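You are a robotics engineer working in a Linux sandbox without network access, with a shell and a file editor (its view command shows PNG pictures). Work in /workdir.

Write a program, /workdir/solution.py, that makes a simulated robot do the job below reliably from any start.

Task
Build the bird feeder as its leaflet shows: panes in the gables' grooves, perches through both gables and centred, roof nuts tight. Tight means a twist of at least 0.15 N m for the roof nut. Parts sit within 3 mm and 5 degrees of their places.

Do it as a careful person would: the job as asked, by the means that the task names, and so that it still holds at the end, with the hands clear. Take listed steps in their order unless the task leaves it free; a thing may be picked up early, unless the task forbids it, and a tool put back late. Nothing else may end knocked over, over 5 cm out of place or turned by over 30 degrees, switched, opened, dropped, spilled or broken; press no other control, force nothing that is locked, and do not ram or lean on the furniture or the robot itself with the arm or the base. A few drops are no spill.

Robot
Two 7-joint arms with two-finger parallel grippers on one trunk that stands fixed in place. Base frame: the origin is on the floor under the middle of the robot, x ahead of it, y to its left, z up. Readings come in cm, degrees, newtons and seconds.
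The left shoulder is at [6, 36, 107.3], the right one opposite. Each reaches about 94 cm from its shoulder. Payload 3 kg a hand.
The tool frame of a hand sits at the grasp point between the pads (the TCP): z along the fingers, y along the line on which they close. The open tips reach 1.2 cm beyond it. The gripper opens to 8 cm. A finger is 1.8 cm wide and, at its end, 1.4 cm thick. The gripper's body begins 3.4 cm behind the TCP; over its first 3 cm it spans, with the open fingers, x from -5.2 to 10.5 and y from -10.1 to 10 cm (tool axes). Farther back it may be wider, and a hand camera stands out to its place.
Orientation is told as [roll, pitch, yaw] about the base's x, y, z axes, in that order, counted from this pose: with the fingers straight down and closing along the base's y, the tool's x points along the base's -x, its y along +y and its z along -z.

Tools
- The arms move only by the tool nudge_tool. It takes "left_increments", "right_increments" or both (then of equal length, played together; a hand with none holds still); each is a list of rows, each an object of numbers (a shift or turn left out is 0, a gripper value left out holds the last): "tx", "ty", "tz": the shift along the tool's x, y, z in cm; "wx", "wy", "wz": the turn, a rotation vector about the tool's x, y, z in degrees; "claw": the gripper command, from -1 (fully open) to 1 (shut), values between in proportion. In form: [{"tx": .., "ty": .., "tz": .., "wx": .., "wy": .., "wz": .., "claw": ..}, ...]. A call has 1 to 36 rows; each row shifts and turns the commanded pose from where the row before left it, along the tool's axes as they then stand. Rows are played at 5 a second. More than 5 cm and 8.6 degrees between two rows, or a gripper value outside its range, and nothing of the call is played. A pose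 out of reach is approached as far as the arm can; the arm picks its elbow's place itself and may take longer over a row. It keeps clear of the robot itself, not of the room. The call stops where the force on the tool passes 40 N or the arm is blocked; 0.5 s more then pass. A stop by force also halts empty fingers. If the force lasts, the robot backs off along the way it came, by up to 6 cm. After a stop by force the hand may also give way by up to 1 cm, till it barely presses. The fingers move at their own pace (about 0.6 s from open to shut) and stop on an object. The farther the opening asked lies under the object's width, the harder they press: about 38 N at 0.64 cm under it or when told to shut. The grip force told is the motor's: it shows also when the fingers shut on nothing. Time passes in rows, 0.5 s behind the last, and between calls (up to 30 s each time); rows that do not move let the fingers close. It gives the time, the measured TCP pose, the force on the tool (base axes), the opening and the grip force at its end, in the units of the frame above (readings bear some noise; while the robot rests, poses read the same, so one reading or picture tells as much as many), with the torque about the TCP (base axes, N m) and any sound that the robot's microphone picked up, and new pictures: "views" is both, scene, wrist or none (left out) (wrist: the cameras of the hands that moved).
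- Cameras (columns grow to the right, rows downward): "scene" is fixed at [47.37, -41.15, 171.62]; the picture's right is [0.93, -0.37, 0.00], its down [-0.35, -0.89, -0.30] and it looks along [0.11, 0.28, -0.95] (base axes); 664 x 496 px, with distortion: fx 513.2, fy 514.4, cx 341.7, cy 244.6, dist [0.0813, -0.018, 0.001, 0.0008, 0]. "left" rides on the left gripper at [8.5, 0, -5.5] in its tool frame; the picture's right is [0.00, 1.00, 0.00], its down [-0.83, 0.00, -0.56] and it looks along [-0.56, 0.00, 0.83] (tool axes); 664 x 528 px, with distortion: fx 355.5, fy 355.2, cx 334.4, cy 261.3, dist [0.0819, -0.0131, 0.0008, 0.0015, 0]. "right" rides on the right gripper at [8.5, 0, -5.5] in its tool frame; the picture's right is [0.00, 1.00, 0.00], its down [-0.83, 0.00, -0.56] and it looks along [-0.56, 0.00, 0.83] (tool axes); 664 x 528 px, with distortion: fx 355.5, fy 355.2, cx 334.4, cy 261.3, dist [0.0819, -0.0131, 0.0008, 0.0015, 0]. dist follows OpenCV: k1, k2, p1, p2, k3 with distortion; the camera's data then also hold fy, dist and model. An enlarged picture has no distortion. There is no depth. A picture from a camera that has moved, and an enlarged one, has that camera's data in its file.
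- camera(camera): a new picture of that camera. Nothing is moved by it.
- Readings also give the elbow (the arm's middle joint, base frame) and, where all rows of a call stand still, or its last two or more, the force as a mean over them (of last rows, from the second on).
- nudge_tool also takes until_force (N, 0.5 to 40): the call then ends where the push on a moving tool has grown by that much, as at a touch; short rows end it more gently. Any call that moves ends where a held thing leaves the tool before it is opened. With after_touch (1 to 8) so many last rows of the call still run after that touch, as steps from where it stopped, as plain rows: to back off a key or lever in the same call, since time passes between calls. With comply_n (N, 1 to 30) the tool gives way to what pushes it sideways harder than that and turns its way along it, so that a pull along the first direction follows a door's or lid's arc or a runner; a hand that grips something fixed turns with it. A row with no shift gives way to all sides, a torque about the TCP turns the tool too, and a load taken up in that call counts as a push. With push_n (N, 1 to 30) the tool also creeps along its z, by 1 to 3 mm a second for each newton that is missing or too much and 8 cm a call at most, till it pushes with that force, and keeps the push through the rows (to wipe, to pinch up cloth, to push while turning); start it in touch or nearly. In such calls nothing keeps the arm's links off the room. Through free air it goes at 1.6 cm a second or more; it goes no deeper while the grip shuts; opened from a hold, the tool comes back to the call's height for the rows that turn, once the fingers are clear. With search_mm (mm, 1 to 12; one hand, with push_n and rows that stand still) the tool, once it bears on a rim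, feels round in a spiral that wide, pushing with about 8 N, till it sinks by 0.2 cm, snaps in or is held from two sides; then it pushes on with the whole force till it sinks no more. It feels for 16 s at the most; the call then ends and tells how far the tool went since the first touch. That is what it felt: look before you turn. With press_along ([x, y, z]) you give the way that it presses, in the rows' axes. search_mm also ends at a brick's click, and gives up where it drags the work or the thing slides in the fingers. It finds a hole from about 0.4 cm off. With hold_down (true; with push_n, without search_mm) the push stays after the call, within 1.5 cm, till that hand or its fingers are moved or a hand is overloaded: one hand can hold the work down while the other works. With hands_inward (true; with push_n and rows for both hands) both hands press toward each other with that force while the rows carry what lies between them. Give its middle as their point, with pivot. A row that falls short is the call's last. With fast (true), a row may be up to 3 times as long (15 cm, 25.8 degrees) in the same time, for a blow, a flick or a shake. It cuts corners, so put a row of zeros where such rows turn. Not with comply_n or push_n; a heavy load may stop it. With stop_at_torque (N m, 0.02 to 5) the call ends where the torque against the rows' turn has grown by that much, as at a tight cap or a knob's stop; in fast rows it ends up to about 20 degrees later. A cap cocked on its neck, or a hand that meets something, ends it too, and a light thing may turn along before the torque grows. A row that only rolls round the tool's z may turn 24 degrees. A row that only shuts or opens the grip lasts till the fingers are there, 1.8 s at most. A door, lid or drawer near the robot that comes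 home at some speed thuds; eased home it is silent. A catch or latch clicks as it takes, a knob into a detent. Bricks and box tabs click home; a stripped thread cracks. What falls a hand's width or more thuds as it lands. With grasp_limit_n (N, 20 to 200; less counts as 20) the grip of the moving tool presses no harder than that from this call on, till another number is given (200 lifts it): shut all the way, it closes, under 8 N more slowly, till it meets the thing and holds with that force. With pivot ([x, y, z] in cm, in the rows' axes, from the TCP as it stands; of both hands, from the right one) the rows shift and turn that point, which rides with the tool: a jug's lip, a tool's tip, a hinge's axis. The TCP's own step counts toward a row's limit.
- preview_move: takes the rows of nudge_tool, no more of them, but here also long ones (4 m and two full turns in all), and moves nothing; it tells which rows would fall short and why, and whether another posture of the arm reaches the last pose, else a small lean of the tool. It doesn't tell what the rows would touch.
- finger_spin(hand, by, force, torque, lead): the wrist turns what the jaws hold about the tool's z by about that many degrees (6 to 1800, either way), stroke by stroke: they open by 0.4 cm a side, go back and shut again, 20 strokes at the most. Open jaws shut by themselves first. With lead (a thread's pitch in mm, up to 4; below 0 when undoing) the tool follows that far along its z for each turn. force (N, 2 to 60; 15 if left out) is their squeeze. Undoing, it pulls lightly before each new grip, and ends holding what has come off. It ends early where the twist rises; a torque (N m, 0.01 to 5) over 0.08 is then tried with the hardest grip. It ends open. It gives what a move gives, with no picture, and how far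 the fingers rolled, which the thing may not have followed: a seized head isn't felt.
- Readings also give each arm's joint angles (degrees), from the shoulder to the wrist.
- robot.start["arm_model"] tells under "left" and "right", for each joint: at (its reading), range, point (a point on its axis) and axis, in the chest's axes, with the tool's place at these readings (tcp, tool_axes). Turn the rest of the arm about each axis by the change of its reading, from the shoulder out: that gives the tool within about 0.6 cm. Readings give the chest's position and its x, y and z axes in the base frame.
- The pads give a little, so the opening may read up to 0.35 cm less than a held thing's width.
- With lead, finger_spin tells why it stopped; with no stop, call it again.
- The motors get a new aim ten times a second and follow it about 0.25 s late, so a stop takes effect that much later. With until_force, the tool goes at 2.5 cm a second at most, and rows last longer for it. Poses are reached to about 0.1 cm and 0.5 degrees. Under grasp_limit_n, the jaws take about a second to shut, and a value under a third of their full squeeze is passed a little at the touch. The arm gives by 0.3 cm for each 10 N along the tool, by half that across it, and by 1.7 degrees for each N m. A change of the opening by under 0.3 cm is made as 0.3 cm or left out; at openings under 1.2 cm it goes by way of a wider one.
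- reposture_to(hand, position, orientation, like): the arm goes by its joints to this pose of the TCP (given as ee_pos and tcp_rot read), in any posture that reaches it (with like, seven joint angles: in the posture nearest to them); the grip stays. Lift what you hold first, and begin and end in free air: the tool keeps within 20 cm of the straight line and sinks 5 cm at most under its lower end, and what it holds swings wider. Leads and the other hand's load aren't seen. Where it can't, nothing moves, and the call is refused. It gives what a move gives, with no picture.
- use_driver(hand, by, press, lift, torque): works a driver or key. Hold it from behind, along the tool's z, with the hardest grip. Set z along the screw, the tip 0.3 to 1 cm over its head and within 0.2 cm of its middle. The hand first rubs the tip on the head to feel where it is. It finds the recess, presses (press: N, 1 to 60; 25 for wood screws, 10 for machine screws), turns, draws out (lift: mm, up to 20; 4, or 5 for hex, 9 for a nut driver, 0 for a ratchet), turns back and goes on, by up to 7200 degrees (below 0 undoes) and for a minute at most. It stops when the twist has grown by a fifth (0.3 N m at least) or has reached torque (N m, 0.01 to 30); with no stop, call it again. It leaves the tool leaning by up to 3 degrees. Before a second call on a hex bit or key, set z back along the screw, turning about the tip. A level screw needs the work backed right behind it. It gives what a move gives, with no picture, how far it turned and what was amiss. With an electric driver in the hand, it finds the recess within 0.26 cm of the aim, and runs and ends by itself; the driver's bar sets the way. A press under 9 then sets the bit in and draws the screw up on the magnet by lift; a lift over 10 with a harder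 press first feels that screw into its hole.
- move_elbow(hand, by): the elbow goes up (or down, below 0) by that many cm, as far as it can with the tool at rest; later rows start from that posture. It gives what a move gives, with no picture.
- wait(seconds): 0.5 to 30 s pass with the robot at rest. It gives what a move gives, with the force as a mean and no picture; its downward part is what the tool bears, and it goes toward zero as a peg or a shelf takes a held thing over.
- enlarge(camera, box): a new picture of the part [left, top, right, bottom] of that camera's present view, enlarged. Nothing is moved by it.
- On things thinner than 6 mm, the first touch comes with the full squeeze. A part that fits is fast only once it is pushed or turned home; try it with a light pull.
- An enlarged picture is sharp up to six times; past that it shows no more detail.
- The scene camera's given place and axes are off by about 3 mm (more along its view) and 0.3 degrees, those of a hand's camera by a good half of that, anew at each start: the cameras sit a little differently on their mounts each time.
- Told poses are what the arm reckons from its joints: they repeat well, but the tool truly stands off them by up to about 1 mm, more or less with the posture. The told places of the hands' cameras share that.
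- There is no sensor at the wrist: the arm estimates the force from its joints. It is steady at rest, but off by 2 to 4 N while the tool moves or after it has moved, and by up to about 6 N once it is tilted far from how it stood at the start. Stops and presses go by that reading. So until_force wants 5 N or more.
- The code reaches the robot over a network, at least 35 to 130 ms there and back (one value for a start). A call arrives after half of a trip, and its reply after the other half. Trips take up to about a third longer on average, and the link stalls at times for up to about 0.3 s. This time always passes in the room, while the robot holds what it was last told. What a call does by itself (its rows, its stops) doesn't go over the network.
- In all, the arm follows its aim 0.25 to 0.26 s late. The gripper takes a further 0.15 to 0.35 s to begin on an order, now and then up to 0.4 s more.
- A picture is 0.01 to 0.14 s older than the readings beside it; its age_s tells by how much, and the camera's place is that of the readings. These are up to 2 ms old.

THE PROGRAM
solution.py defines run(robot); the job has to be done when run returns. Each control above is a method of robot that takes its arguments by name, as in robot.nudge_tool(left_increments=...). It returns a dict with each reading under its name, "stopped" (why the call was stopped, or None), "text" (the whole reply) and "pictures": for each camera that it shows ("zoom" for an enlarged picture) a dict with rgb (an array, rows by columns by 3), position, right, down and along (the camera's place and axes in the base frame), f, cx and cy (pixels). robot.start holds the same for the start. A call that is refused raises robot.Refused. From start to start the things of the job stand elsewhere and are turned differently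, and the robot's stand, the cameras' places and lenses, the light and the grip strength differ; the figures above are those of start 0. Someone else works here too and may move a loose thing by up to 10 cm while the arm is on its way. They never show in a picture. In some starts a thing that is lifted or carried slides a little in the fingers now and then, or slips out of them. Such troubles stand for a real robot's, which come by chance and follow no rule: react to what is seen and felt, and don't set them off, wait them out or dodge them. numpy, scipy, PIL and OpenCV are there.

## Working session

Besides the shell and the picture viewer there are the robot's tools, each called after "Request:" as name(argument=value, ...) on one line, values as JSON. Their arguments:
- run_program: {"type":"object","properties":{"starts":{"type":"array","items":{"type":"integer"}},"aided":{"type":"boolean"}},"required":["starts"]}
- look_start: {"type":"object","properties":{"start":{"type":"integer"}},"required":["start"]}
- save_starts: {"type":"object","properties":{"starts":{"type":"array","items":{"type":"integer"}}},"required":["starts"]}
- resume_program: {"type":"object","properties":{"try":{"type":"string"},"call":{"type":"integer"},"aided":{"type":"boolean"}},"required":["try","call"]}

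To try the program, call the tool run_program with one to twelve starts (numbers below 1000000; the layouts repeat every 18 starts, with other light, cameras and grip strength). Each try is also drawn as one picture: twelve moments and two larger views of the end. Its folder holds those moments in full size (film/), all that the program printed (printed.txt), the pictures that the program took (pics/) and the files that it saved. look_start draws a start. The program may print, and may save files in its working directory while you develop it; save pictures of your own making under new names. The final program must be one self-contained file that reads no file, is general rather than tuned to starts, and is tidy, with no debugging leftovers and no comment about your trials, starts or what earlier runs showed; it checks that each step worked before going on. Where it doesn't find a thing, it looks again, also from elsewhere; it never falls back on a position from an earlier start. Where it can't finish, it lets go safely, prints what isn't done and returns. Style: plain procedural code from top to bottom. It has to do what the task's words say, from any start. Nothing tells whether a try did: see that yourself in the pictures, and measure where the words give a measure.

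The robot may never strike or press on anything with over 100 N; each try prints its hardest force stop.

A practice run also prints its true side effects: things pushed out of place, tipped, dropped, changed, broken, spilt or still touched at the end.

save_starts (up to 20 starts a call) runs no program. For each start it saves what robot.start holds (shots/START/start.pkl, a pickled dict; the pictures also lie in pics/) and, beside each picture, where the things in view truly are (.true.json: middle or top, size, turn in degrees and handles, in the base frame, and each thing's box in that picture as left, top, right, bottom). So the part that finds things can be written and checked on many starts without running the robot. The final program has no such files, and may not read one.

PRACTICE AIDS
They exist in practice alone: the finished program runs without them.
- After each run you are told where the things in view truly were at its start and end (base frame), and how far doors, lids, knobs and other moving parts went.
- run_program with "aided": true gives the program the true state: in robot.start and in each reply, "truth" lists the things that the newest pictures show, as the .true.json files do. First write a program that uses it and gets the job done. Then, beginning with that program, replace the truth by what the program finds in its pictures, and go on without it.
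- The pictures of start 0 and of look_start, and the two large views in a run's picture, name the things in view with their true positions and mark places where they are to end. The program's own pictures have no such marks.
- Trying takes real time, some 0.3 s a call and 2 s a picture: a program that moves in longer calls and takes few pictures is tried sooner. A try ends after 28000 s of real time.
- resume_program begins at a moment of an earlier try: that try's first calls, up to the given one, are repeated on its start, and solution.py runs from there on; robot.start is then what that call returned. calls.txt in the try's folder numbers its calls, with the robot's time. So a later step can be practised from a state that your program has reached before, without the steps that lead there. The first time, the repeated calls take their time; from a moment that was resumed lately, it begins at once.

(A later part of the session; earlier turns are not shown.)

```bash
cd /workdir && cat p/20_vision.py
```

```text
# ---------------------------------------------------------------- fitting shapes to pictures
# A body is a rigid group whose pose is sought: (names, pivot, spread). The spread tells how far it may be
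# off, as shifts along and turns about the pivot's axes.

def pixels(picture, local):
    """Where points that are given in the camera's frame lie in its picture."""
    return local[..., :2] / np.maximum(local[..., 2:], 0.5) * picture['f'] + (picture['cx'], picture['cy'])


def project(picture, edges, to_camera):
    """Pixel, unit normal and place in the camera's frame of each edge sample."""
    local = carry(to_camera, edges[:, :3])
    along = edges[:, 3:6] @ np.swapaxes(to_camera[..., :3, :3], -1, -2)
    across = unit(np.cross(along, local))
    local = local + across * edges[:, 6:]
    return pixels(picture, local), unit(across[..., :2]), local


def inside(picture, spots, border=3):
    height, width = picture['rgb'].shape[:2]
    return np.all((spots > border) & (spots < (width - 1 - border, height - 1 - border)), axis=-1)


def lookup(image, spots):
    rows = np.clip(np.rint(spots[..., 1]), 0, image.shape[0] - 1).astype(int)
    return image[rows, np.clip(np.rint(spots[..., 0]), 0, image.shape[1] - 1).astype(int)]


def behind(points, eye, pose, solids, margin):
    """Which points the convex solids, grown by the margin, hide from the eye."""
    back = inv(pose)
    points, eye = carry(back, points), carry(back, eye[None])
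    hidden = np.zeros(len(points), bool)
    for planes in solids:
        height = points @ planes[:, :3].T + planes[:, 3] - margin
        rise = (eye - points) @ planes[:, :3].T + 1e-9
        cross = -height / rise
        hidden |= np.where(rise < 0, cross, 0).max(axis=1).clip(0) < np.where(rise > 0, cross, 1).min(axis=1).clip(0, 1)
    return hidden


def in_sight(picture, points, poses, name=None):
    """Which points of a thing, or of the table, are in the picture and hidden neither by a thing nor by a hand."""
    eye = picture['pose'][:3, 3]
    local = carry(inv(picture['pose']), points)
    seen = inside(picture, pixels(picture, local)) & (local[:, 2] > 2)
    blinds = [(pose, shape_of(other)['faces'], -0.02 if other == name else 0.02) for other, pose in poses.items()
              if name is None or kind_of(other) != 'pane']
    for blind in blinds + picture['blinds']:
        seen[seen] = ~behind(points[seen], eye, *blind)
    return seen


def visible_edges(picture, name, poses):
    edges = shape_of(name)['edges']
    local = project(picture, edges, inv(picture['pose']) @ poses[name])[2]
    steep = np.abs(np.sum(unit(local) * (edges[:, 3:6] @ (inv(picture['pose']) @ poses[name])[:3, :3].T), axis=1))
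    return edges[in_sight(picture, carry(picture['pose'], local), poses, name) & (steep < 0.97)]


def moved_edges(edges, pose):
    return np.hstack([carry(pose, edges[:, :3]), edges[:, 3:6] @ pose[:3, :3].T, edges[:, 6:]])


def edge_field(picture, blur):
    """The direction of the picture's edges as a doubled angle, weak and strong ones alike."""
    gx, gy = (cv2.Sobel(picture['smooth'], cv2.CV_32F, *order, scale=1 / 8) for order in ((1, 0), (0, 1)))
    field = np.dstack([(gx * gx - gy * gy).sum(axis=2), (2 * gx * gy).sum(axis=2)])
    return cv2.GaussianBlur(field / (np.linalg.norm(field, axis=2, keepdims=True) + 25), (0, 0), max(blur, 0.7))


def agreement(picture, edges, poses, blur):
    """How well the edges lie on the picture's for each of many poses; blur is in cm."""
    edges = edges[::len(edges) // 220 + 1]
    spots, normal, local = project(picture, edges, inv(picture['pose']) @ poses)
    field = lookup(edge_field(picture, blur * picture['f'] / max(np.median(local[0, :, 2]), 5)), spots)
    nx, ny = normal[..., 0], normal[..., 1]
    return np.mean((field[..., 0] * (nx * nx - ny * ny) + field[..., 1] * 2 * nx * ny) * inside(picture, spots), axis=-1)


def rough_offset(pictures, body, poses):
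    """The body's most likely offset, from random trials in a shrinking range."""
    names, pivot, spread = body
    views = [(p, np.vstack([moved_edges(visible_edges(p, n, poses), inv(pivot) @ poses[n]) for n in names]))
             for p in pictures]
    views = [(p, edges) for p, edges in views if len(edges) > 10]
    best = np.zeros((1, 6))
    for width, count in ((1, 900), (0.4, 450), (0.15, 300)) if views else ():
        trials = best[RANDOM.integers(len(best), size=count)] + RANDOM.normal(size=(count, 6)) * spread * width
        trials[:len(best)] = best
        moves = pivot @ frame(trials[:, :3], trials[:, 3:])
        score = sum(agreement(p, edges, moves, 0.03 + 0.2 * width * max(spread[:3])) * len(edges) ** 0.5
                    for p, edges in views)
        best = trials[np.argsort(-score * (1 - 0.005 * np.sum((trials / spread) ** 2, axis=1)))[:5]]
    return best[0]


def nearest_edges(picture, spots, normal, reach):
    """For each spot the offset along its normal to the best edge within reach (pixels), and its strength."""
    steps = np.arange(-reach - 2, reach + 2.01, 0.5)
    profile = 0
    for aside in (-2, 0, 2):
        at = (spots + aside * normal[:, ::-1] * (1, -1))[:, None] + normal[:, None] * steps[:, None]
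        profile = profile + cv2.remap(picture['smooth'], at.astype(np.float32), None, cv2.INTER_CUBIC,
                                      borderMode=cv2.BORDER_REPLICATE) / 3
    slope = np.linalg.norm(profile[:, 2:] - profile[:, :-2], axis=2)
    before, here, after, steps = slope[:, :-2], slope[:, 1:-1], slope[:, 2:], steps[2:-2]
    merit = np.where((here >= before) & (here > after), np.sqrt(here) * np.exp(-1.5 * (steps / reach) ** 2), 0)
    pick = np.arange(len(spots)), merit.argmax(axis=1)
    bend = np.minimum(before[pick] - 2 * here[pick] + after[pick], -1e-6)
    offset = steps[pick[1]] + np.clip(0.25 * (before[pick] - after[pick]) / bend, -0.5, 0.5)
    return offset, np.where(merit[pick] > 0, here[pick], 0)


def match_edges(picture, name, poses, reach):
    """A thing's visible edge samples with the picture's edge that each belongs to and its weight."""
    edges = visible_edges(picture, name, poses)
    if len(edges) < 3:
        return None
    spots, normal, local = project(picture, edges, inv(picture['pose']) @ poses[name])
    scale = picture['f'] / np.median(local[:, 2])
    offset, strength = nearest_edges(picture, spots, normal, max(reach * scale, 2))
    return {'edges': edges, 'spots': spots + normal * offset[:, None], 'normal': normal,
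            'weight': np.clip((strength - 2) / 6, 0, 1), 'hit': (np.abs(offset) < max(0.04 * scale, 0.9)) & (strength > 3.5)}


def fit(pictures, bodies, start=None, reaches=(0.25, 0.18, 0.12, 0.08, 0.08)):
    """Fits the bodies to the pictures; the camera of each station may be off by its picture's sway.

    Gives the poses of all things, the share of each thing's edges that was found, and the cameras' offsets.
    """
    start = dict(WORLD if start is None else start)
    bodies = [(names, pivot, np.array(spread, float)) for names, pivot, spread in bodies]
    sways = {p['station']: p['sway'] for p in pictures}
    slots = {station: len(bodies) + i for i, station in enumerate(sways)}
    spread = np.concatenate([body[2] for body in bodies] + [np.repeat(sway, 3) * (1, 1, 2, 1, 1, 1) for sway in sways.values()])
    offsets = np.zeros((len(spread) // 6, 6))
    offsets[:len(bodies)] = [rough_offset(pictures, body, start) for body in bodies]

    def placed():
        moves, poses = frame(offsets[:, :3], offsets[:, 3:]), dict(start)
        for move, (names, pivot, _) in zip(moves, bodies):
            poses.update({name: pivot @ move @ inv(pivot) @ start[name] for name in names})
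        return poses, [dict(p, pose=p['pose'] @ moves[slots[p['station']]]) for p in pictures], moves

    for reach in reaches:
        poses, views, moves = placed()
        matches = [(v, b, name, match_edges(view, name, poses, reach))
                   for v, view in enumerate(views) for b, body in enumerate(bodies) for name in body[0]]
        matches = [match for match in matches if match[3]]
        for _ in range(3):
            poses, views, moves = placed()
            stiffness, pull = np.diag(spread ** -2), -offsets.ravel() / spread ** 2
            for v, b, name, match in matches:
                to_camera = inv(views[v]['pose'])
                spots, _, local = project(views[v], match['edges'], to_camera @ poses[name])
                miss = np.sum((match['spots'] - spots) * match['normal'], axis=1) * local[:, 2] / views[v]['f']
                way = np.column_stack([match['normal'], -np.sum(match['normal'] * local[:, :2], axis=1) / local[:, 2]])
                axes = to_camera @ bodies[b][1] @ moves[b]
                change = np.zeros((len(miss),) + offsets.shape)
                change[:, b] = np.hstack([way @ axes[:3, :3], np.radians(np.cross(local - axes[:3, 3], way) @ axes[:3, :3])])
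                change[:, slots[views[v]['station']]] = -np.hstack([way, np.radians(np.cross(local, way))])
                change = change.reshape(len(miss), -1)
                weight = match['weight'] / (1 + (miss / (reach / 4)) ** 2) / 0.05 ** 2
                stiffness += change.T @ (change * weight[:, None])
                pull += change.T @ (miss * weight)
            offsets += np.linalg.solve(stiffness, pull).reshape(-1, 6)
    poses, views, moves = placed()
    found = {}
    for name in (name for body in bodies for name in body[0]):
        hits = np.concatenate([[]] + [match['hit'] for _, _, other, match in matches if other == name])
        found[name] = hits.sum() / max(len(hits), 30)
    return poses, found, {station: moves[slot] for station, slot in slots.items()}


def surest_fit(pictures, name, pivot, spreads, others):
    """Fits a part beside a body of other things, with ever wider spreads while many of its edges stay unfound."""
    best = None
    for spread in spreads:
        result = fit(pictures, [([name], pivot, spread), others])
        best = result if best is None or result[1][name] > best[1][name] + 0.03 else best
        if best[1][name] > 0.9:
            break
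    return best


# ---------------------------------------------------------------- finding things on the table

CELL = 0.5
GRID = np.stack(np.meshgrid(np.arange(38, 104, CELL), np.arange(-72, 36, CELL), [TABLE], indexing='ij'), -1)[:, :, 0]

# Hue against the table's, as the logarithms of red and of blue over green.
HUES = {'floor': (0.34, -0.53), 'ramp': (0.37, -0.6), 'gable': (0.37, -0.57), 'perch': (0.42, -0.5),
        'roof': (0.8, -0.35), 'bar': (0.14, -0.21), 'nut': (0.28, -0.85), 'fence': (-0.2, -0.07),
        'pane': (0, -0.2), 'rack': (0.15, -0.32), 'rest': (0.18, -0.32)}


def with_colours(picture):
    """The picture with the hue and the brightness of each pixel against those of the table in that camera."""
    level = np.log(picture['smooth'] + 8)
    colour = np.dstack([level[..., [0, 2]] - level[..., [1]], level.mean(axis=2)])
    if picture['hand'] not in TINT:
        spots = pixels(picture, carry(inv(picture['pose']), GRID.reshape(-1, 3)))
        samples = lookup(colour, spots[inside(picture, spots)])
        blueness = samples[:, 1] - samples[:, 0]
        TINT[picture['hand']] = np.median(samples[blueness > np.percentile(blueness, 95) - 0.1], axis=0)
    colour -= TINT[picture['hand']]
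    return dict(picture, hue=colour[..., :2], light=colour[..., 2])


def map_table(pictures):
    """Notes the outline of the table top."""
    bare = np.zeros(GRID.shape[:2], np.uint8)
    for picture in pictures:
        spots = pixels(picture, carry(inv(picture['pose']), GRID))
        bare |= inside(picture, spots) & (np.linalg.norm(lookup(picture['hue'], spots), axis=-1) < 0.1)
    count, labels, stats, _ = cv2.connectedComponentsWithStats(cv2.morphologyEx(bare, cv2.MORPH_OPEN, np.ones((3, 3))))
    if count < 2 or stats[1:, 4].max() < 1500:
        raise Trouble('the table is not seen')
    top = np.zeros_like(bare)
    cv2.fillConvexPoly(top, cv2.convexHull(cv2.findNonZero(np.uint8(labels == 1 + stats[1:, 4].argmax()))), 1)
    STATE['top'] = top > 0
    STATE['rim'] = cv2.distanceTransform(top, cv2.DIST_L2, 5) * CELL


def map_clutter(pictures):
    """Notes what stands on the table and has no part in the job, and the leaflets that lean behind it."""
    bare, covered = np.zeros((2,) + GRID.shape[:2], bool)
    for picture in pictures:
        seen = in_sight(picture, GRID.reshape(-1, 3), WORLD).reshape(bare.shape)
        plain = np.linalg.norm(lookup(picture['hue'], pixels(picture, carry(inv(picture['pose']), GRID))), axis=-1) < 0.13
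        bare |= seen & plain
        covered |= seen & ~plain
    clutter = cv2.morphologyEx(np.uint8(covered & ~bare & (STATE['rim'] > 1)), cv2.MORPH_OPEN, np.ones((6, 6))) > 0
    clutter = [GRID[::2, ::2][clutter[::2, ::2]] + (0, 0, z) for z in (0.5, 3, 5.5, 8.3)]
    back_edge = GRID[np.nonzero(STATE['top'])[0].max(), ::3]
    STATE['clutter'] = np.vstack(clutter + [back_edge + (0.5 + 0.45 * z, 0, z) for z in np.arange(0, 30, 1.5)])


def colour_map(picture, name):
    """How well each pixel's hue suits the thing; what belongs to known things, or has not changed, counts less."""
    suits = np.exp(-np.sum((np.maximum(picture['hue'], -0.9) - HUES[kind_of(name)]) ** 2, axis=-1) / 0.16 ** 2)
    if name == 'bar':       # grey like the leaflet's paper, but dark
        suits *= picture['light'] < 0.2
    taken = np.zeros(suits.shape, np.uint8)
    for other, pose in WORLD.items():
        corners = shape_of(other)['corners'][:8 if other == 'floor' else None]
        spots = pixels(picture, carry(inv(picture['pose']) @ pose, corners))
        if np.linalg.norm(np.subtract(HUES[kind_of(other)], HUES[kind_of(name)])) < 0.3:
            cv2.fillConvexPoly(taken, cv2.convexHull(np.rint(spots).astype(np.int32)), 1)
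    changed = picture.get('changed', 0)
    suits = np.maximum(suits * np.where(taken, 0.25, 1), changed * (0.3 + 0.7 * suits))
    for corners in picture['fingers']:
        cv2.fillConvexPoly(suits, cv2.convexHull(np.rint(pixels(picture, corners)).astype(np.int32)), 0)
    return np.pad(suits[1:-1, 1:-1], 1).astype(np.float32)


def likely_poses(group, pictures):
    """The best few poses for a group, each with the share of it that has the right hue there.

    The group maps names to poses in a frame that lies on the table top.
    """
    above = {'pose': raised(DOWN, 200), 'f': 1, 'cx': 9, 'cy': 9, 'rgb': np.zeros((19, 19)), 'blinds': []}
    edges = np.vstack([moved_edges(visible_edges(above, name, group), pose) for name, pose in group.items()])
    marks = {}
    for name, pose in group.items():
        cloud = carry(pose, shape_of(name)['cloud'])
        cloud = cloud[in_sight(above, cloud, group, name) & (cloud[:, 2] < (8 if len(group) == 1 else 16))]
        if len(cloud) > 5:
            middle = pose[:3, 3] if kind_of(name) == 'perch' else cloud.mean(axis=0)
            marks[name] = (0.85 * cloud + 0.15 * middle)[RANDOM.permutation(len(cloud))[:max(36 // len(group), 6)]]
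    every = np.vstack(list(marks.values()))
    stride = 1 if np.ptp(every[:, :2], axis=0).min() < 6 else 2
    cells = GRID[::stride, ::stride][STATE['rim'][::stride, ::stride] > 0.9]
    turns = frame(turn=np.outer(np.arange(0, 360, np.clip(25 * stride / np.abs(every[:, :2]).max(), 4, 30)), (0, 0, 1)))
    found = []
    for picture in pictures:
        to_camera, suits = inv(picture['pose']), {name: colour_map(picture, name) for name in marks}
        wide = cv2.dilate(np.max(list(suits.values()), axis=0), np.ones((int(picture['f'] / 25) | 1,) * 2))
        near = cells[lookup(wide, pixels(picture, carry(to_camera, cells + (0, 0, every[:, 2].mean())))) > 0.3]
        if not len(near):
            continue
        centres = carry(to_camera, near)[:, None]
        colour = np.array([sum(lookup(suits[name], pixels(picture, centres + carry(turn, some) @ to_camera[:3, :3].T)).sum(axis=1)
                               for name, some in marks.items()) for turn in turns]) / len(every)
        best = np.unravel_index(np.argsort(-colour, axis=None)[:4000], colour.shape)
        poses = frame(near[best[1]]) @ turns[best[0]]
        found += zip(agreement(picture, edges, poses, 0.2 * stride) * (0.2 + colour[best]), colour[best], poses)
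    found.sort(key=lambda entry: -entry[0])
    chosen = []
    for score, colour, pose in found[:2000]:
        if len(chosen) < 4 and score > 0.5 * found[0][0] and all(apart(pose, other)[0] > 1.2 for _, other in chosen):
            chosen.append((colour, pose))
    return chosen


def changes(picture, before):
    """How much each pixel differs from an earlier picture that was taken from the same place."""
    square = np.array([(x, y, TABLE) for x in (55, 85) for y in (-40, 10)])
    warp = cv2.getPerspectiveTransform(*(np.float32(pixels(p, carry(inv(p['pose']), square))) for p in (before, picture)))
    old, new = (np.dstack([p['hue'], 0.4 * p['light']]).astype(np.float32) for p in (before, picture))
    old = cv2.warpPerspective(old, warp, old.shape[1::-1], borderMode=cv2.BORDER_REPLICATE)
    difference = cv2.morphologyEx(np.linalg.norm(new - old, axis=2), cv2.MORPH_OPEN, np.ones((4, 4)))
    return np.clip(difference / 0.1 - 0.5, 0, 1)


def changed_places(name, pictures):
    """Points over the table where something like the part has newly appeared."""
    points = np.vstack([GRID[::2, ::2][STATE['top'][::2, ::2]] + (0, 0, z) for z in (0.5, 2, 4, 7)])
    blur, votes = 1 + 1.5 * np.median(np.ptp(shape_of(name)['corners'], axis=0)), np.zeros(len(points))
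    for picture in pictures:
        spots = pixels(picture, carry(inv(picture['pose']), points))
        votes += lookup(cv2.GaussianBlur(colour_map(picture, name) * picture.get('changed', 0), (0, 0), blur), spots)
    return points[votes > max(0.5 * votes.max(), 0.15)]


def any_way_up(name, places, count=6000):
    """Random poses of a part with its middle at one of the places."""
    turns = Rotation.random(count, RANDOM).as_rotvec(degrees=True)
    return frame(places[RANDOM.integers(len(places), size=count)], turns) @ frame(-shape_of(name)['middle'])


def improved(name, pictures, poses):
    """The best few poses of a part that come of improving the better of many guesses in ever smaller steps."""
    shape = shape_of(name)
    centre, size = frame(shape['middle']), np.ptp(shape['corners'], axis=0).max()
    marks = 0.85 * shape['cloud'][RANDOM.integers(len(shape['cloud']), size=40)] + 0.15 * shape['middle']
    edges, maps = shape['edges'][::len(shape['edges']) // 90 + 1], [colour_map(picture, name) for picture in pictures]

    def merit(poses, blur):
        poses[:, 2, 3] -= np.minimum(lowest(name, poses), 0)
        total = 0
        for picture, suits in zip(pictures, maps):
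            local = carry(inv(picture['pose']) @ poses, marks)
            spots = pixels(picture, local)
            spread = (spots - spots.mean(axis=1, keepdims=True)) * local[..., 2:].mean(axis=1, keepdims=True) / picture['f']
            area = np.abs(np.linalg.det(np.swapaxes(spread, 1, 2) @ spread)) ** 0.2
            total += area * (0.15 + lookup(suits, spots).mean(axis=1)) * (0.05 + agreement(picture, edges, poses, blur))
        return total

    score = merit(poses, 0.05 * size)
    for keep, width in ((100, 1), (70, 0.7), (50, 0.5), (35, 0.35), (25, 0.25), (16, 0.15), (12, 0.1), (8, 0.05)):
        steps = RANDOM.normal(size=(keep, 3000 // keep, 6)) * width * RANDOM.uniform(0.3, 1, (keep, 3000 // keep, 1))
        steps[:, 0] = 0
        steps = frame(steps.reshape(-1, 6)[:, :3] * (0.3 + size / 10), steps.reshape(-1, 6)[:, 3:] * 22)
        trials = np.repeat(poses[np.argsort(-score)[:keep]], 3000 // keep, axis=0) @ centre @ steps @ inv(centre)
        scores = merit(trials, 0.04 + 0.04 * size * width).reshape(keep, -1)
        poses, score = trials.reshape(keep, -1, 4, 4)[np.arange(keep), scores.argmax(axis=1)], scores.max(axis=1)
    return list(poses[np.argsort(-score)[:3]])


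def ranked_fits(name, pictures, guesses):
    """Fits a part from each guess; gives the poses with the shares of its edges found, the most fitting first."""
    maps, results = [colour_map(picture, name) for picture in pictures], []
    for guess in guesses:
        poses, found, sways = fit(pictures, [([name], middle_of(name, guess), (0.2, 0.2, 0.2, 2, 2, 2))], {**WORLD, name: guess})
        hits, colours = [[]], [[0]]
        for picture, suits in zip(pictures, maps):
            view, cloud = dict(picture, pose=picture['pose'] @ sways[picture['station']]), carry(poses[name], shape_of(name)['cloud'])
            match = match_edges(view, name, poses, 0.08)
            hits.append(match['hit'] * (1 + match['weight']) - 1 if match else [])
            colours.append(lookup(suits, pixels(view, carry(inv(view['pose']), cloud[in_sight(view, cloud, poses, name)]))))
        colour = np.concatenate(colours).mean()
        results.append((np.concatenate(hits).sum() * (0.3 + colour), found[name] * (colour > 0.2), poses[name]))
    return [(pose, share) for _, share, pose in sorted(results, key=lambda result: -result[0])]
```

```bash
cd /workdir && cat p/30_motion.py
```

```text
# ---------------------------------------------------------------- moving

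def reading(hand, what):
    return STATE['reading'][f'{hand}_{what}']


def tool(hand):
    pose = frame(reading(hand, 'ee_pos'))
    pose[:3, :3] = Rotation.from_euler('xyz', reading(hand, 'tcp_rot'), degrees=True).as_matrix()
    return pose @ DOWN


def call(control, **arguments):
    reply = getattr(STATE['robot'], control)(**arguments)
    STATE['reading'].update(reply)
    for hand, (name, grip) in HELD.items():
        WORLD[name] = tool(hand) @ grip
    return reply


def shoulder(hand):
    return np.array([6, 36 * SIDE[hand], 0]) + STATE['reading']['chest position']


def arm(hand, poses):
    """With the elbow up: the places of flange and wrist, the way from wrist to flange, and the forearm's way."""
    fingers = poses[..., :3, 2]
    flange = poses[..., :3, 3] - 21.04 * fingers - shoulder(hand)
    forearm = unit(flange)
    for _ in range(4):
        out = unit(forearm - fingers * np.sum(forearm * fingers, axis=-1, keepdims=True))
        wrist = flange - 8.8 * out
        stretch = np.linalg.norm(wrist, axis=-1)
        bend = np.arccos(np.clip((stretch ** 2 + 39.28 ** 2 - 32.66 ** 2) / (2 * 39.28 * stretch), -1, 1))
        slope = np.arcsin(wrist[..., 2] / stretch) - bend - np.radians(12.1)
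        forearm = unit(wrist * (1, 1, 0)) * np.cos(slope)[..., None] + np.multiply.outer(np.sin(slope), (0, 0, 1))
    return flange, wrist, out, forearm


def posture(hand, poses):
    """The wrist's distance from the shoulder, its bearing, and the last joint's angle."""
    _, wrist, out, _ = arm(hand, poses)
    twist = np.degrees(np.arctan2(-np.sum(out * poses[..., :3, 1], axis=-1), -np.sum(out * poses[..., :3, 0], axis=-1)))
    return np.linalg.norm(wrist, axis=-1), np.degrees(np.arctan2(wrist[..., 1], wrist[..., 0])), wrap(SIDE[hand] * twist + 45) - 45


def arm_balls(hand, poses):
    """The middles of balls of ARM_RADIUS that hold the wrist and the forearm."""
    flange, wrist, out, forearm = arm(hand, poses)
    across = np.cross(out, poses[..., :3, 2])
    return shoulder(hand) + np.stack([flange, wrist + 7 * across, wrist - 7 * across] + [wrist - d * forearm for d in (0, 10, 20)], -2)


def arm_room(hand, pose, points):
    return np.linalg.norm(points[points[:, 2] > TABLE + 1, None] - arm_balls(hand, pose), axis=2).min(initial=99) - ARM_RADIUS


def strain(hand, poses):
    """Zero where the arm reaches a pose with ease, growing toward its limits, infinite beyond them."""
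    stretch, _, twist = posture(hand, poses)
    twist = np.abs(twist + 45)
    cost = np.maximum(stretch - 68.5, 0) ** 2 + np.maximum(twist - 145, 0) / 4
    return np.where((stretch < 71.3) & (stretch > 24) & (twist < 161), cost, np.inf)


def nearest_hand(poses):
    return min(HANDS, key=lambda hand: min(np.max(strain(hand, poses)), 99) + abs(poses[0][1, 3] - 36 * SIDE[hand]) / 40)


def within_reach(hand, pose):
    """The pose, drawn in toward the shoulder as far as the arm needs it."""
    excess = max(posture(hand, pose)[0] - 71.3, 0)
    return shifted(pose, 1.1 * excess * unit((shoulder(hand) - pose[:3, 3]) * (1, 1, 0)))


def lean_and_yaw(pose):
    axis = np.cross((0, 0, -1), pose[:3, 2])
    lean = unit(axis) * np.degrees(np.arctan2(np.linalg.norm(axis), -pose[2, 2]))
    return lean, yaw_of(frame(turn=-lean) @ pose @ DOWN)


def way(hand, start, goal, step=4.5):
    """Poses on a straight line that set off and arrive gently; the wrist turns the way it has room for."""
    (lean, yaw), (goal_lean, goal_yaw) = lean_and_yaw(start), lean_and_yaw(goal)
    turn = wrap(goal_yaw - yaw)
    if abs(turn) > 15:
        _, bearing, twist = posture(hand, np.array([start, goal]))
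        expected = SIDE[hand] * (twist[1] - reading(hand, 'joint angles')[6]) + bearing[1] - bearing[0]
        turn = expected + wrap(turn - expected)
    angle = np.hypot(turn, np.linalg.norm(goal_lean - lean))
    count = int(1.3 * max(apart(start, goal)[0] / step, angle / 8)) + 2
    speed = np.minimum(np.minimum(np.arange(count), np.arange(count)[::-1]) + 0.5, count / 4.5)
    part = (np.cumsum(speed) / speed.sum())[:, None]
    return list(frame(start[:3, 3] + part * (goal[:3, 3] - start[:3, 3]), lean + part * (goal_lean - lean))
                @ frame(turn=(yaw + part * turn) * (0, 0, 1)) @ DOWN)


def play(hand, poses, opening=None, **options):
    """Takes the hand through the poses; tells whether it was stopped on the way."""
    rows = []
    for before, after in zip([tool(hand)] + poses, poses):
        step = inv(before) @ after
        values = map(float, np.concatenate([step[:3, 3], rotation_of(step)]))
        rows.append(dict(zip(('tx', 'ty', 'tz', 'wx', 'wy', 'wz'), values)))
    if opening is not None and hand not in HELD:
        rows[0]['claw'] = 1 - opening / 4
    return any(call('nudge_tool', **{f'{hand}_increments': rows[first:first + 36]}, **options)['stopped']
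               for first in range(0, len(rows), 36))


def glide(hand, goal, step=2.0, **options):
    return play(hand, way(hand, tool(hand), goal, step) + [goal], **options)


def set_opening(hand, opening):
    call('nudge_tool', **{f'{hand}_increments': [{'claw': 1 - opening / 4}]})


def settle(hand, goal, back=(0, 0, 0.4), tolerance=0.045):
    """Brings the hand exactly to a pose close by; a step back and in again overcomes the joints' friction."""
    for _ in range(3):
        distance, angle = apart(tool(hand), goal)
        if distance < tolerance and angle < 0.25:
            return
        aside = shifted(goal, back) @ frame(turn=(0, 0, 1.5 * (angle >= 0.25)))
        play(hand, way(hand, tool(hand), aside, 1) + [goal] * 3)


def obstacles(leave_out=(), poses=None):
    poses = WORLD if poses is None else poses
    return np.vstack([STATE['clutter']] + [carry(pose, shape_of(name)['cloud'])
                                           for name, pose in poses.items() if name not in leave_out])


def clearance(pose, opening, points, approach=(0, 0, 12)):
    """The least room between the hand and the points while it comes in to a pose from the given offset."""
    room, points, back = 3.0, carry(inv(pose), points), np.array(approach) @ pose[:3, :3]
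    for part in (0, 0.1, 0.3, 0.5, 0.75, 1):
        local = points - part * back
        local = local[np.all((local > (-8, -13, -26)) & (local < (14, 13, 4)), axis=1)]
        for box in hand_boxes(opening):
            room = np.maximum(box[::2] - local, local - box[1::2]).max(axis=1).min(initial=room)
            if room < 0.1:
                return room
    return room


def over_table(poses, opening):
    """For many poses, whether the hand stays over the table top; its fingertips may just touch it."""
    heights = carry(poses, np.vstack([block(*box) for box in hand_boxes(opening)]))[..., 2] - TABLE
    return (heights[..., :16].min(axis=-1) > -0.1) & (heights[..., 16:].min(axis=-1) > 0.25)


def height_needed(hand, poses):
    """The height of the TCP from which the hand and its load pass over everything along the poses."""
    name, grip = HELD.get(hand, (None, None))
    points = obstacles(feeder() if name == 'floor' else [name])
    heights = np.full(GRID.shape[:2], TABLE, np.float32)
    cells = np.clip(np.rint((points[:, :2] - GRID[0, 0, :2]) / CELL).astype(int), 0, np.array(heights.shape) - 1)
    np.maximum.at(heights, tuple(cells.T), points[:, 2])
    heights = cv2.dilate(heights, cv2.getStructuringElement(cv2.MORPH_ELLIPSE, (7, 7)))
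    body = HAND_POINTS if name is None else np.vstack([HAND_POINTS, carry(grip, shape_of(name)['cloud'])])
    underside = ARM_RADIUS * unit(np.vstack([ring((0, 0, -1), 2, 1.2, 8)[:, :3], (0, 0, -1)]))
    limbs = (arm_balls(hand, np.array(poses))[:, :, None] + underside).reshape(len(poses), -1, 3)
    body = np.concatenate([carry(np.array(poses), body), limbs], axis=1)
    below = lookup(heights, ((body[..., :2] - GRID[0, 0, :2]) / CELL)[..., ::-1])
    return np.max(below - body[..., 2] + np.array(poses)[:, 2:3, 3]) + 1.5


def travel(hand, goal, opening=None, exactly=True):
    """Up, over everything and down to the goal."""
    start, step = tool(hand), 3.0 if hand in HELD else 4.5
    height = height_needed(hand, [start] + way(hand, start, goal, 2))
    corners = [start] + [within_reach(hand, raised(pose, max(height - pose[2, 3], 0))) for pose in (start, goal)] + [goal]
    poses = []
    for a, b in zip(corners, corners[1:]):
        if max(apart(a, b)) > 0.01:
            poses += way(hand, a, b, step)
    poses = [within_reach(hand, pose) for pose in poses] + [goal] * 2
    if play(hand, poses, opening):
        raise Trouble(f'the {hand} hand was stopped on its way')
    distance, angle = apart(tool(hand), goal)
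    if exactly and (distance > 0.6 or angle > 2.5):
        raise Trouble(f'the {hand} hand did not get to its goal')


def raise_elbow(hand):
    """Brings an elbow that has wandered back over its arm; the hand has to be high in free air."""
    if abs(reading(hand, 'joint angles')[2]) > 30:
        with contextlib.suppress(STATE['robot'].Refused):
            call('reposture_to', hand=hand, position=reading(hand, 'ee_pos'), orientation=reading(hand, 'tcp_rot'),
                 like=[0, 10, 0, 100, 0, 65, 0])


def park(hand):
    home = frame((44, 36 if hand == 'left' else -56, 106), (0, 0, -30 * SIDE[hand])) @ DOWN
    if apart(tool(hand), home)[0] > 3:
        travel(hand, home, opening=8, exactly=False)


# ---------------------------------------------------------------- looking

def camera_pose(hand):
    at_mount = frame(CAMERA_AT, (0, -CAMERA_TILT, 0)) @ frame(turn=(0, 0, 90))
    return tool(hand) @ at_mount


def snapshot(hand, points=None, sway=(0.1, 0.12)):
    """A picture of the hand's camera without distortion, enlarged to what shows the points."""
    lens = STATE['robot'].start['pictures'][hand]
    size = np.array(lens['rgb'].shape[1::-1])
    corner, span = np.zeros(2), size
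    if points is not None:
        spots = np.clip(pixels(lens, carry(inv(camera_pose(hand)), points)), 0, size)
        span = size * np.clip(np.max((np.ptp(spots, axis=0) * 1.08 + 24) / size), 1 / 4, 1)
        corner = np.clip((spots.min(axis=0) + spots.max(axis=0) - span) / 2, 0, size - span)
    picture = dict(call('enlarge', camera=hand, box=[int(v) for v in (*corner, *(corner + span))])['pictures']['zoom'])
    pose = camera_pose(hand)
    pose[:3, :3] = Rotation.from_matrix(np.column_stack([picture['right'], picture['down'], picture['along']])).as_matrix()
    pose = pose @ MOUNT.get(hand, np.eye(4))
    boxes = {h: [block(*box) for box in hand_boxes(reading(h, 'finger_gap'))[:5 if h == hand else None]] for h in HANDS}
    return dict(picture, pose=pose, hand=hand, station=(hand, STATE['reading']['t']), sway=sway if hand in MOUNT else (0.15, 0.2),
                smooth=cv2.GaussianBlur(picture['rgb'].astype(np.float32), (0, 0), 0.9),
                blinds=[(tool(h), [faces(box) for box in boxes[h]], 0.06) for h in HANDS],
                fingers=[carry(inv(pose) @ tool(hand), box) for box in boxes[hand][:4]])


def corners_of(names):
    return np.vstack([carry(WORLD[name], shape_of(name)['corners']) for name in names])


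def viewpoint(target, bearing, elevation, distance):
    """The tool's pose from which its camera, at that bearing and elevation from the target, looks at it."""
    pose = frame(target, (0, 0, bearing + 180)) @ frame(turn=(0, elevation - 90, 0)) @ frame((0, 0, distance))
    return pose @ frame(turn=(0, CAMERA_TILT, 0)) @ DOWN @ frame(-CAMERA_AT)
```

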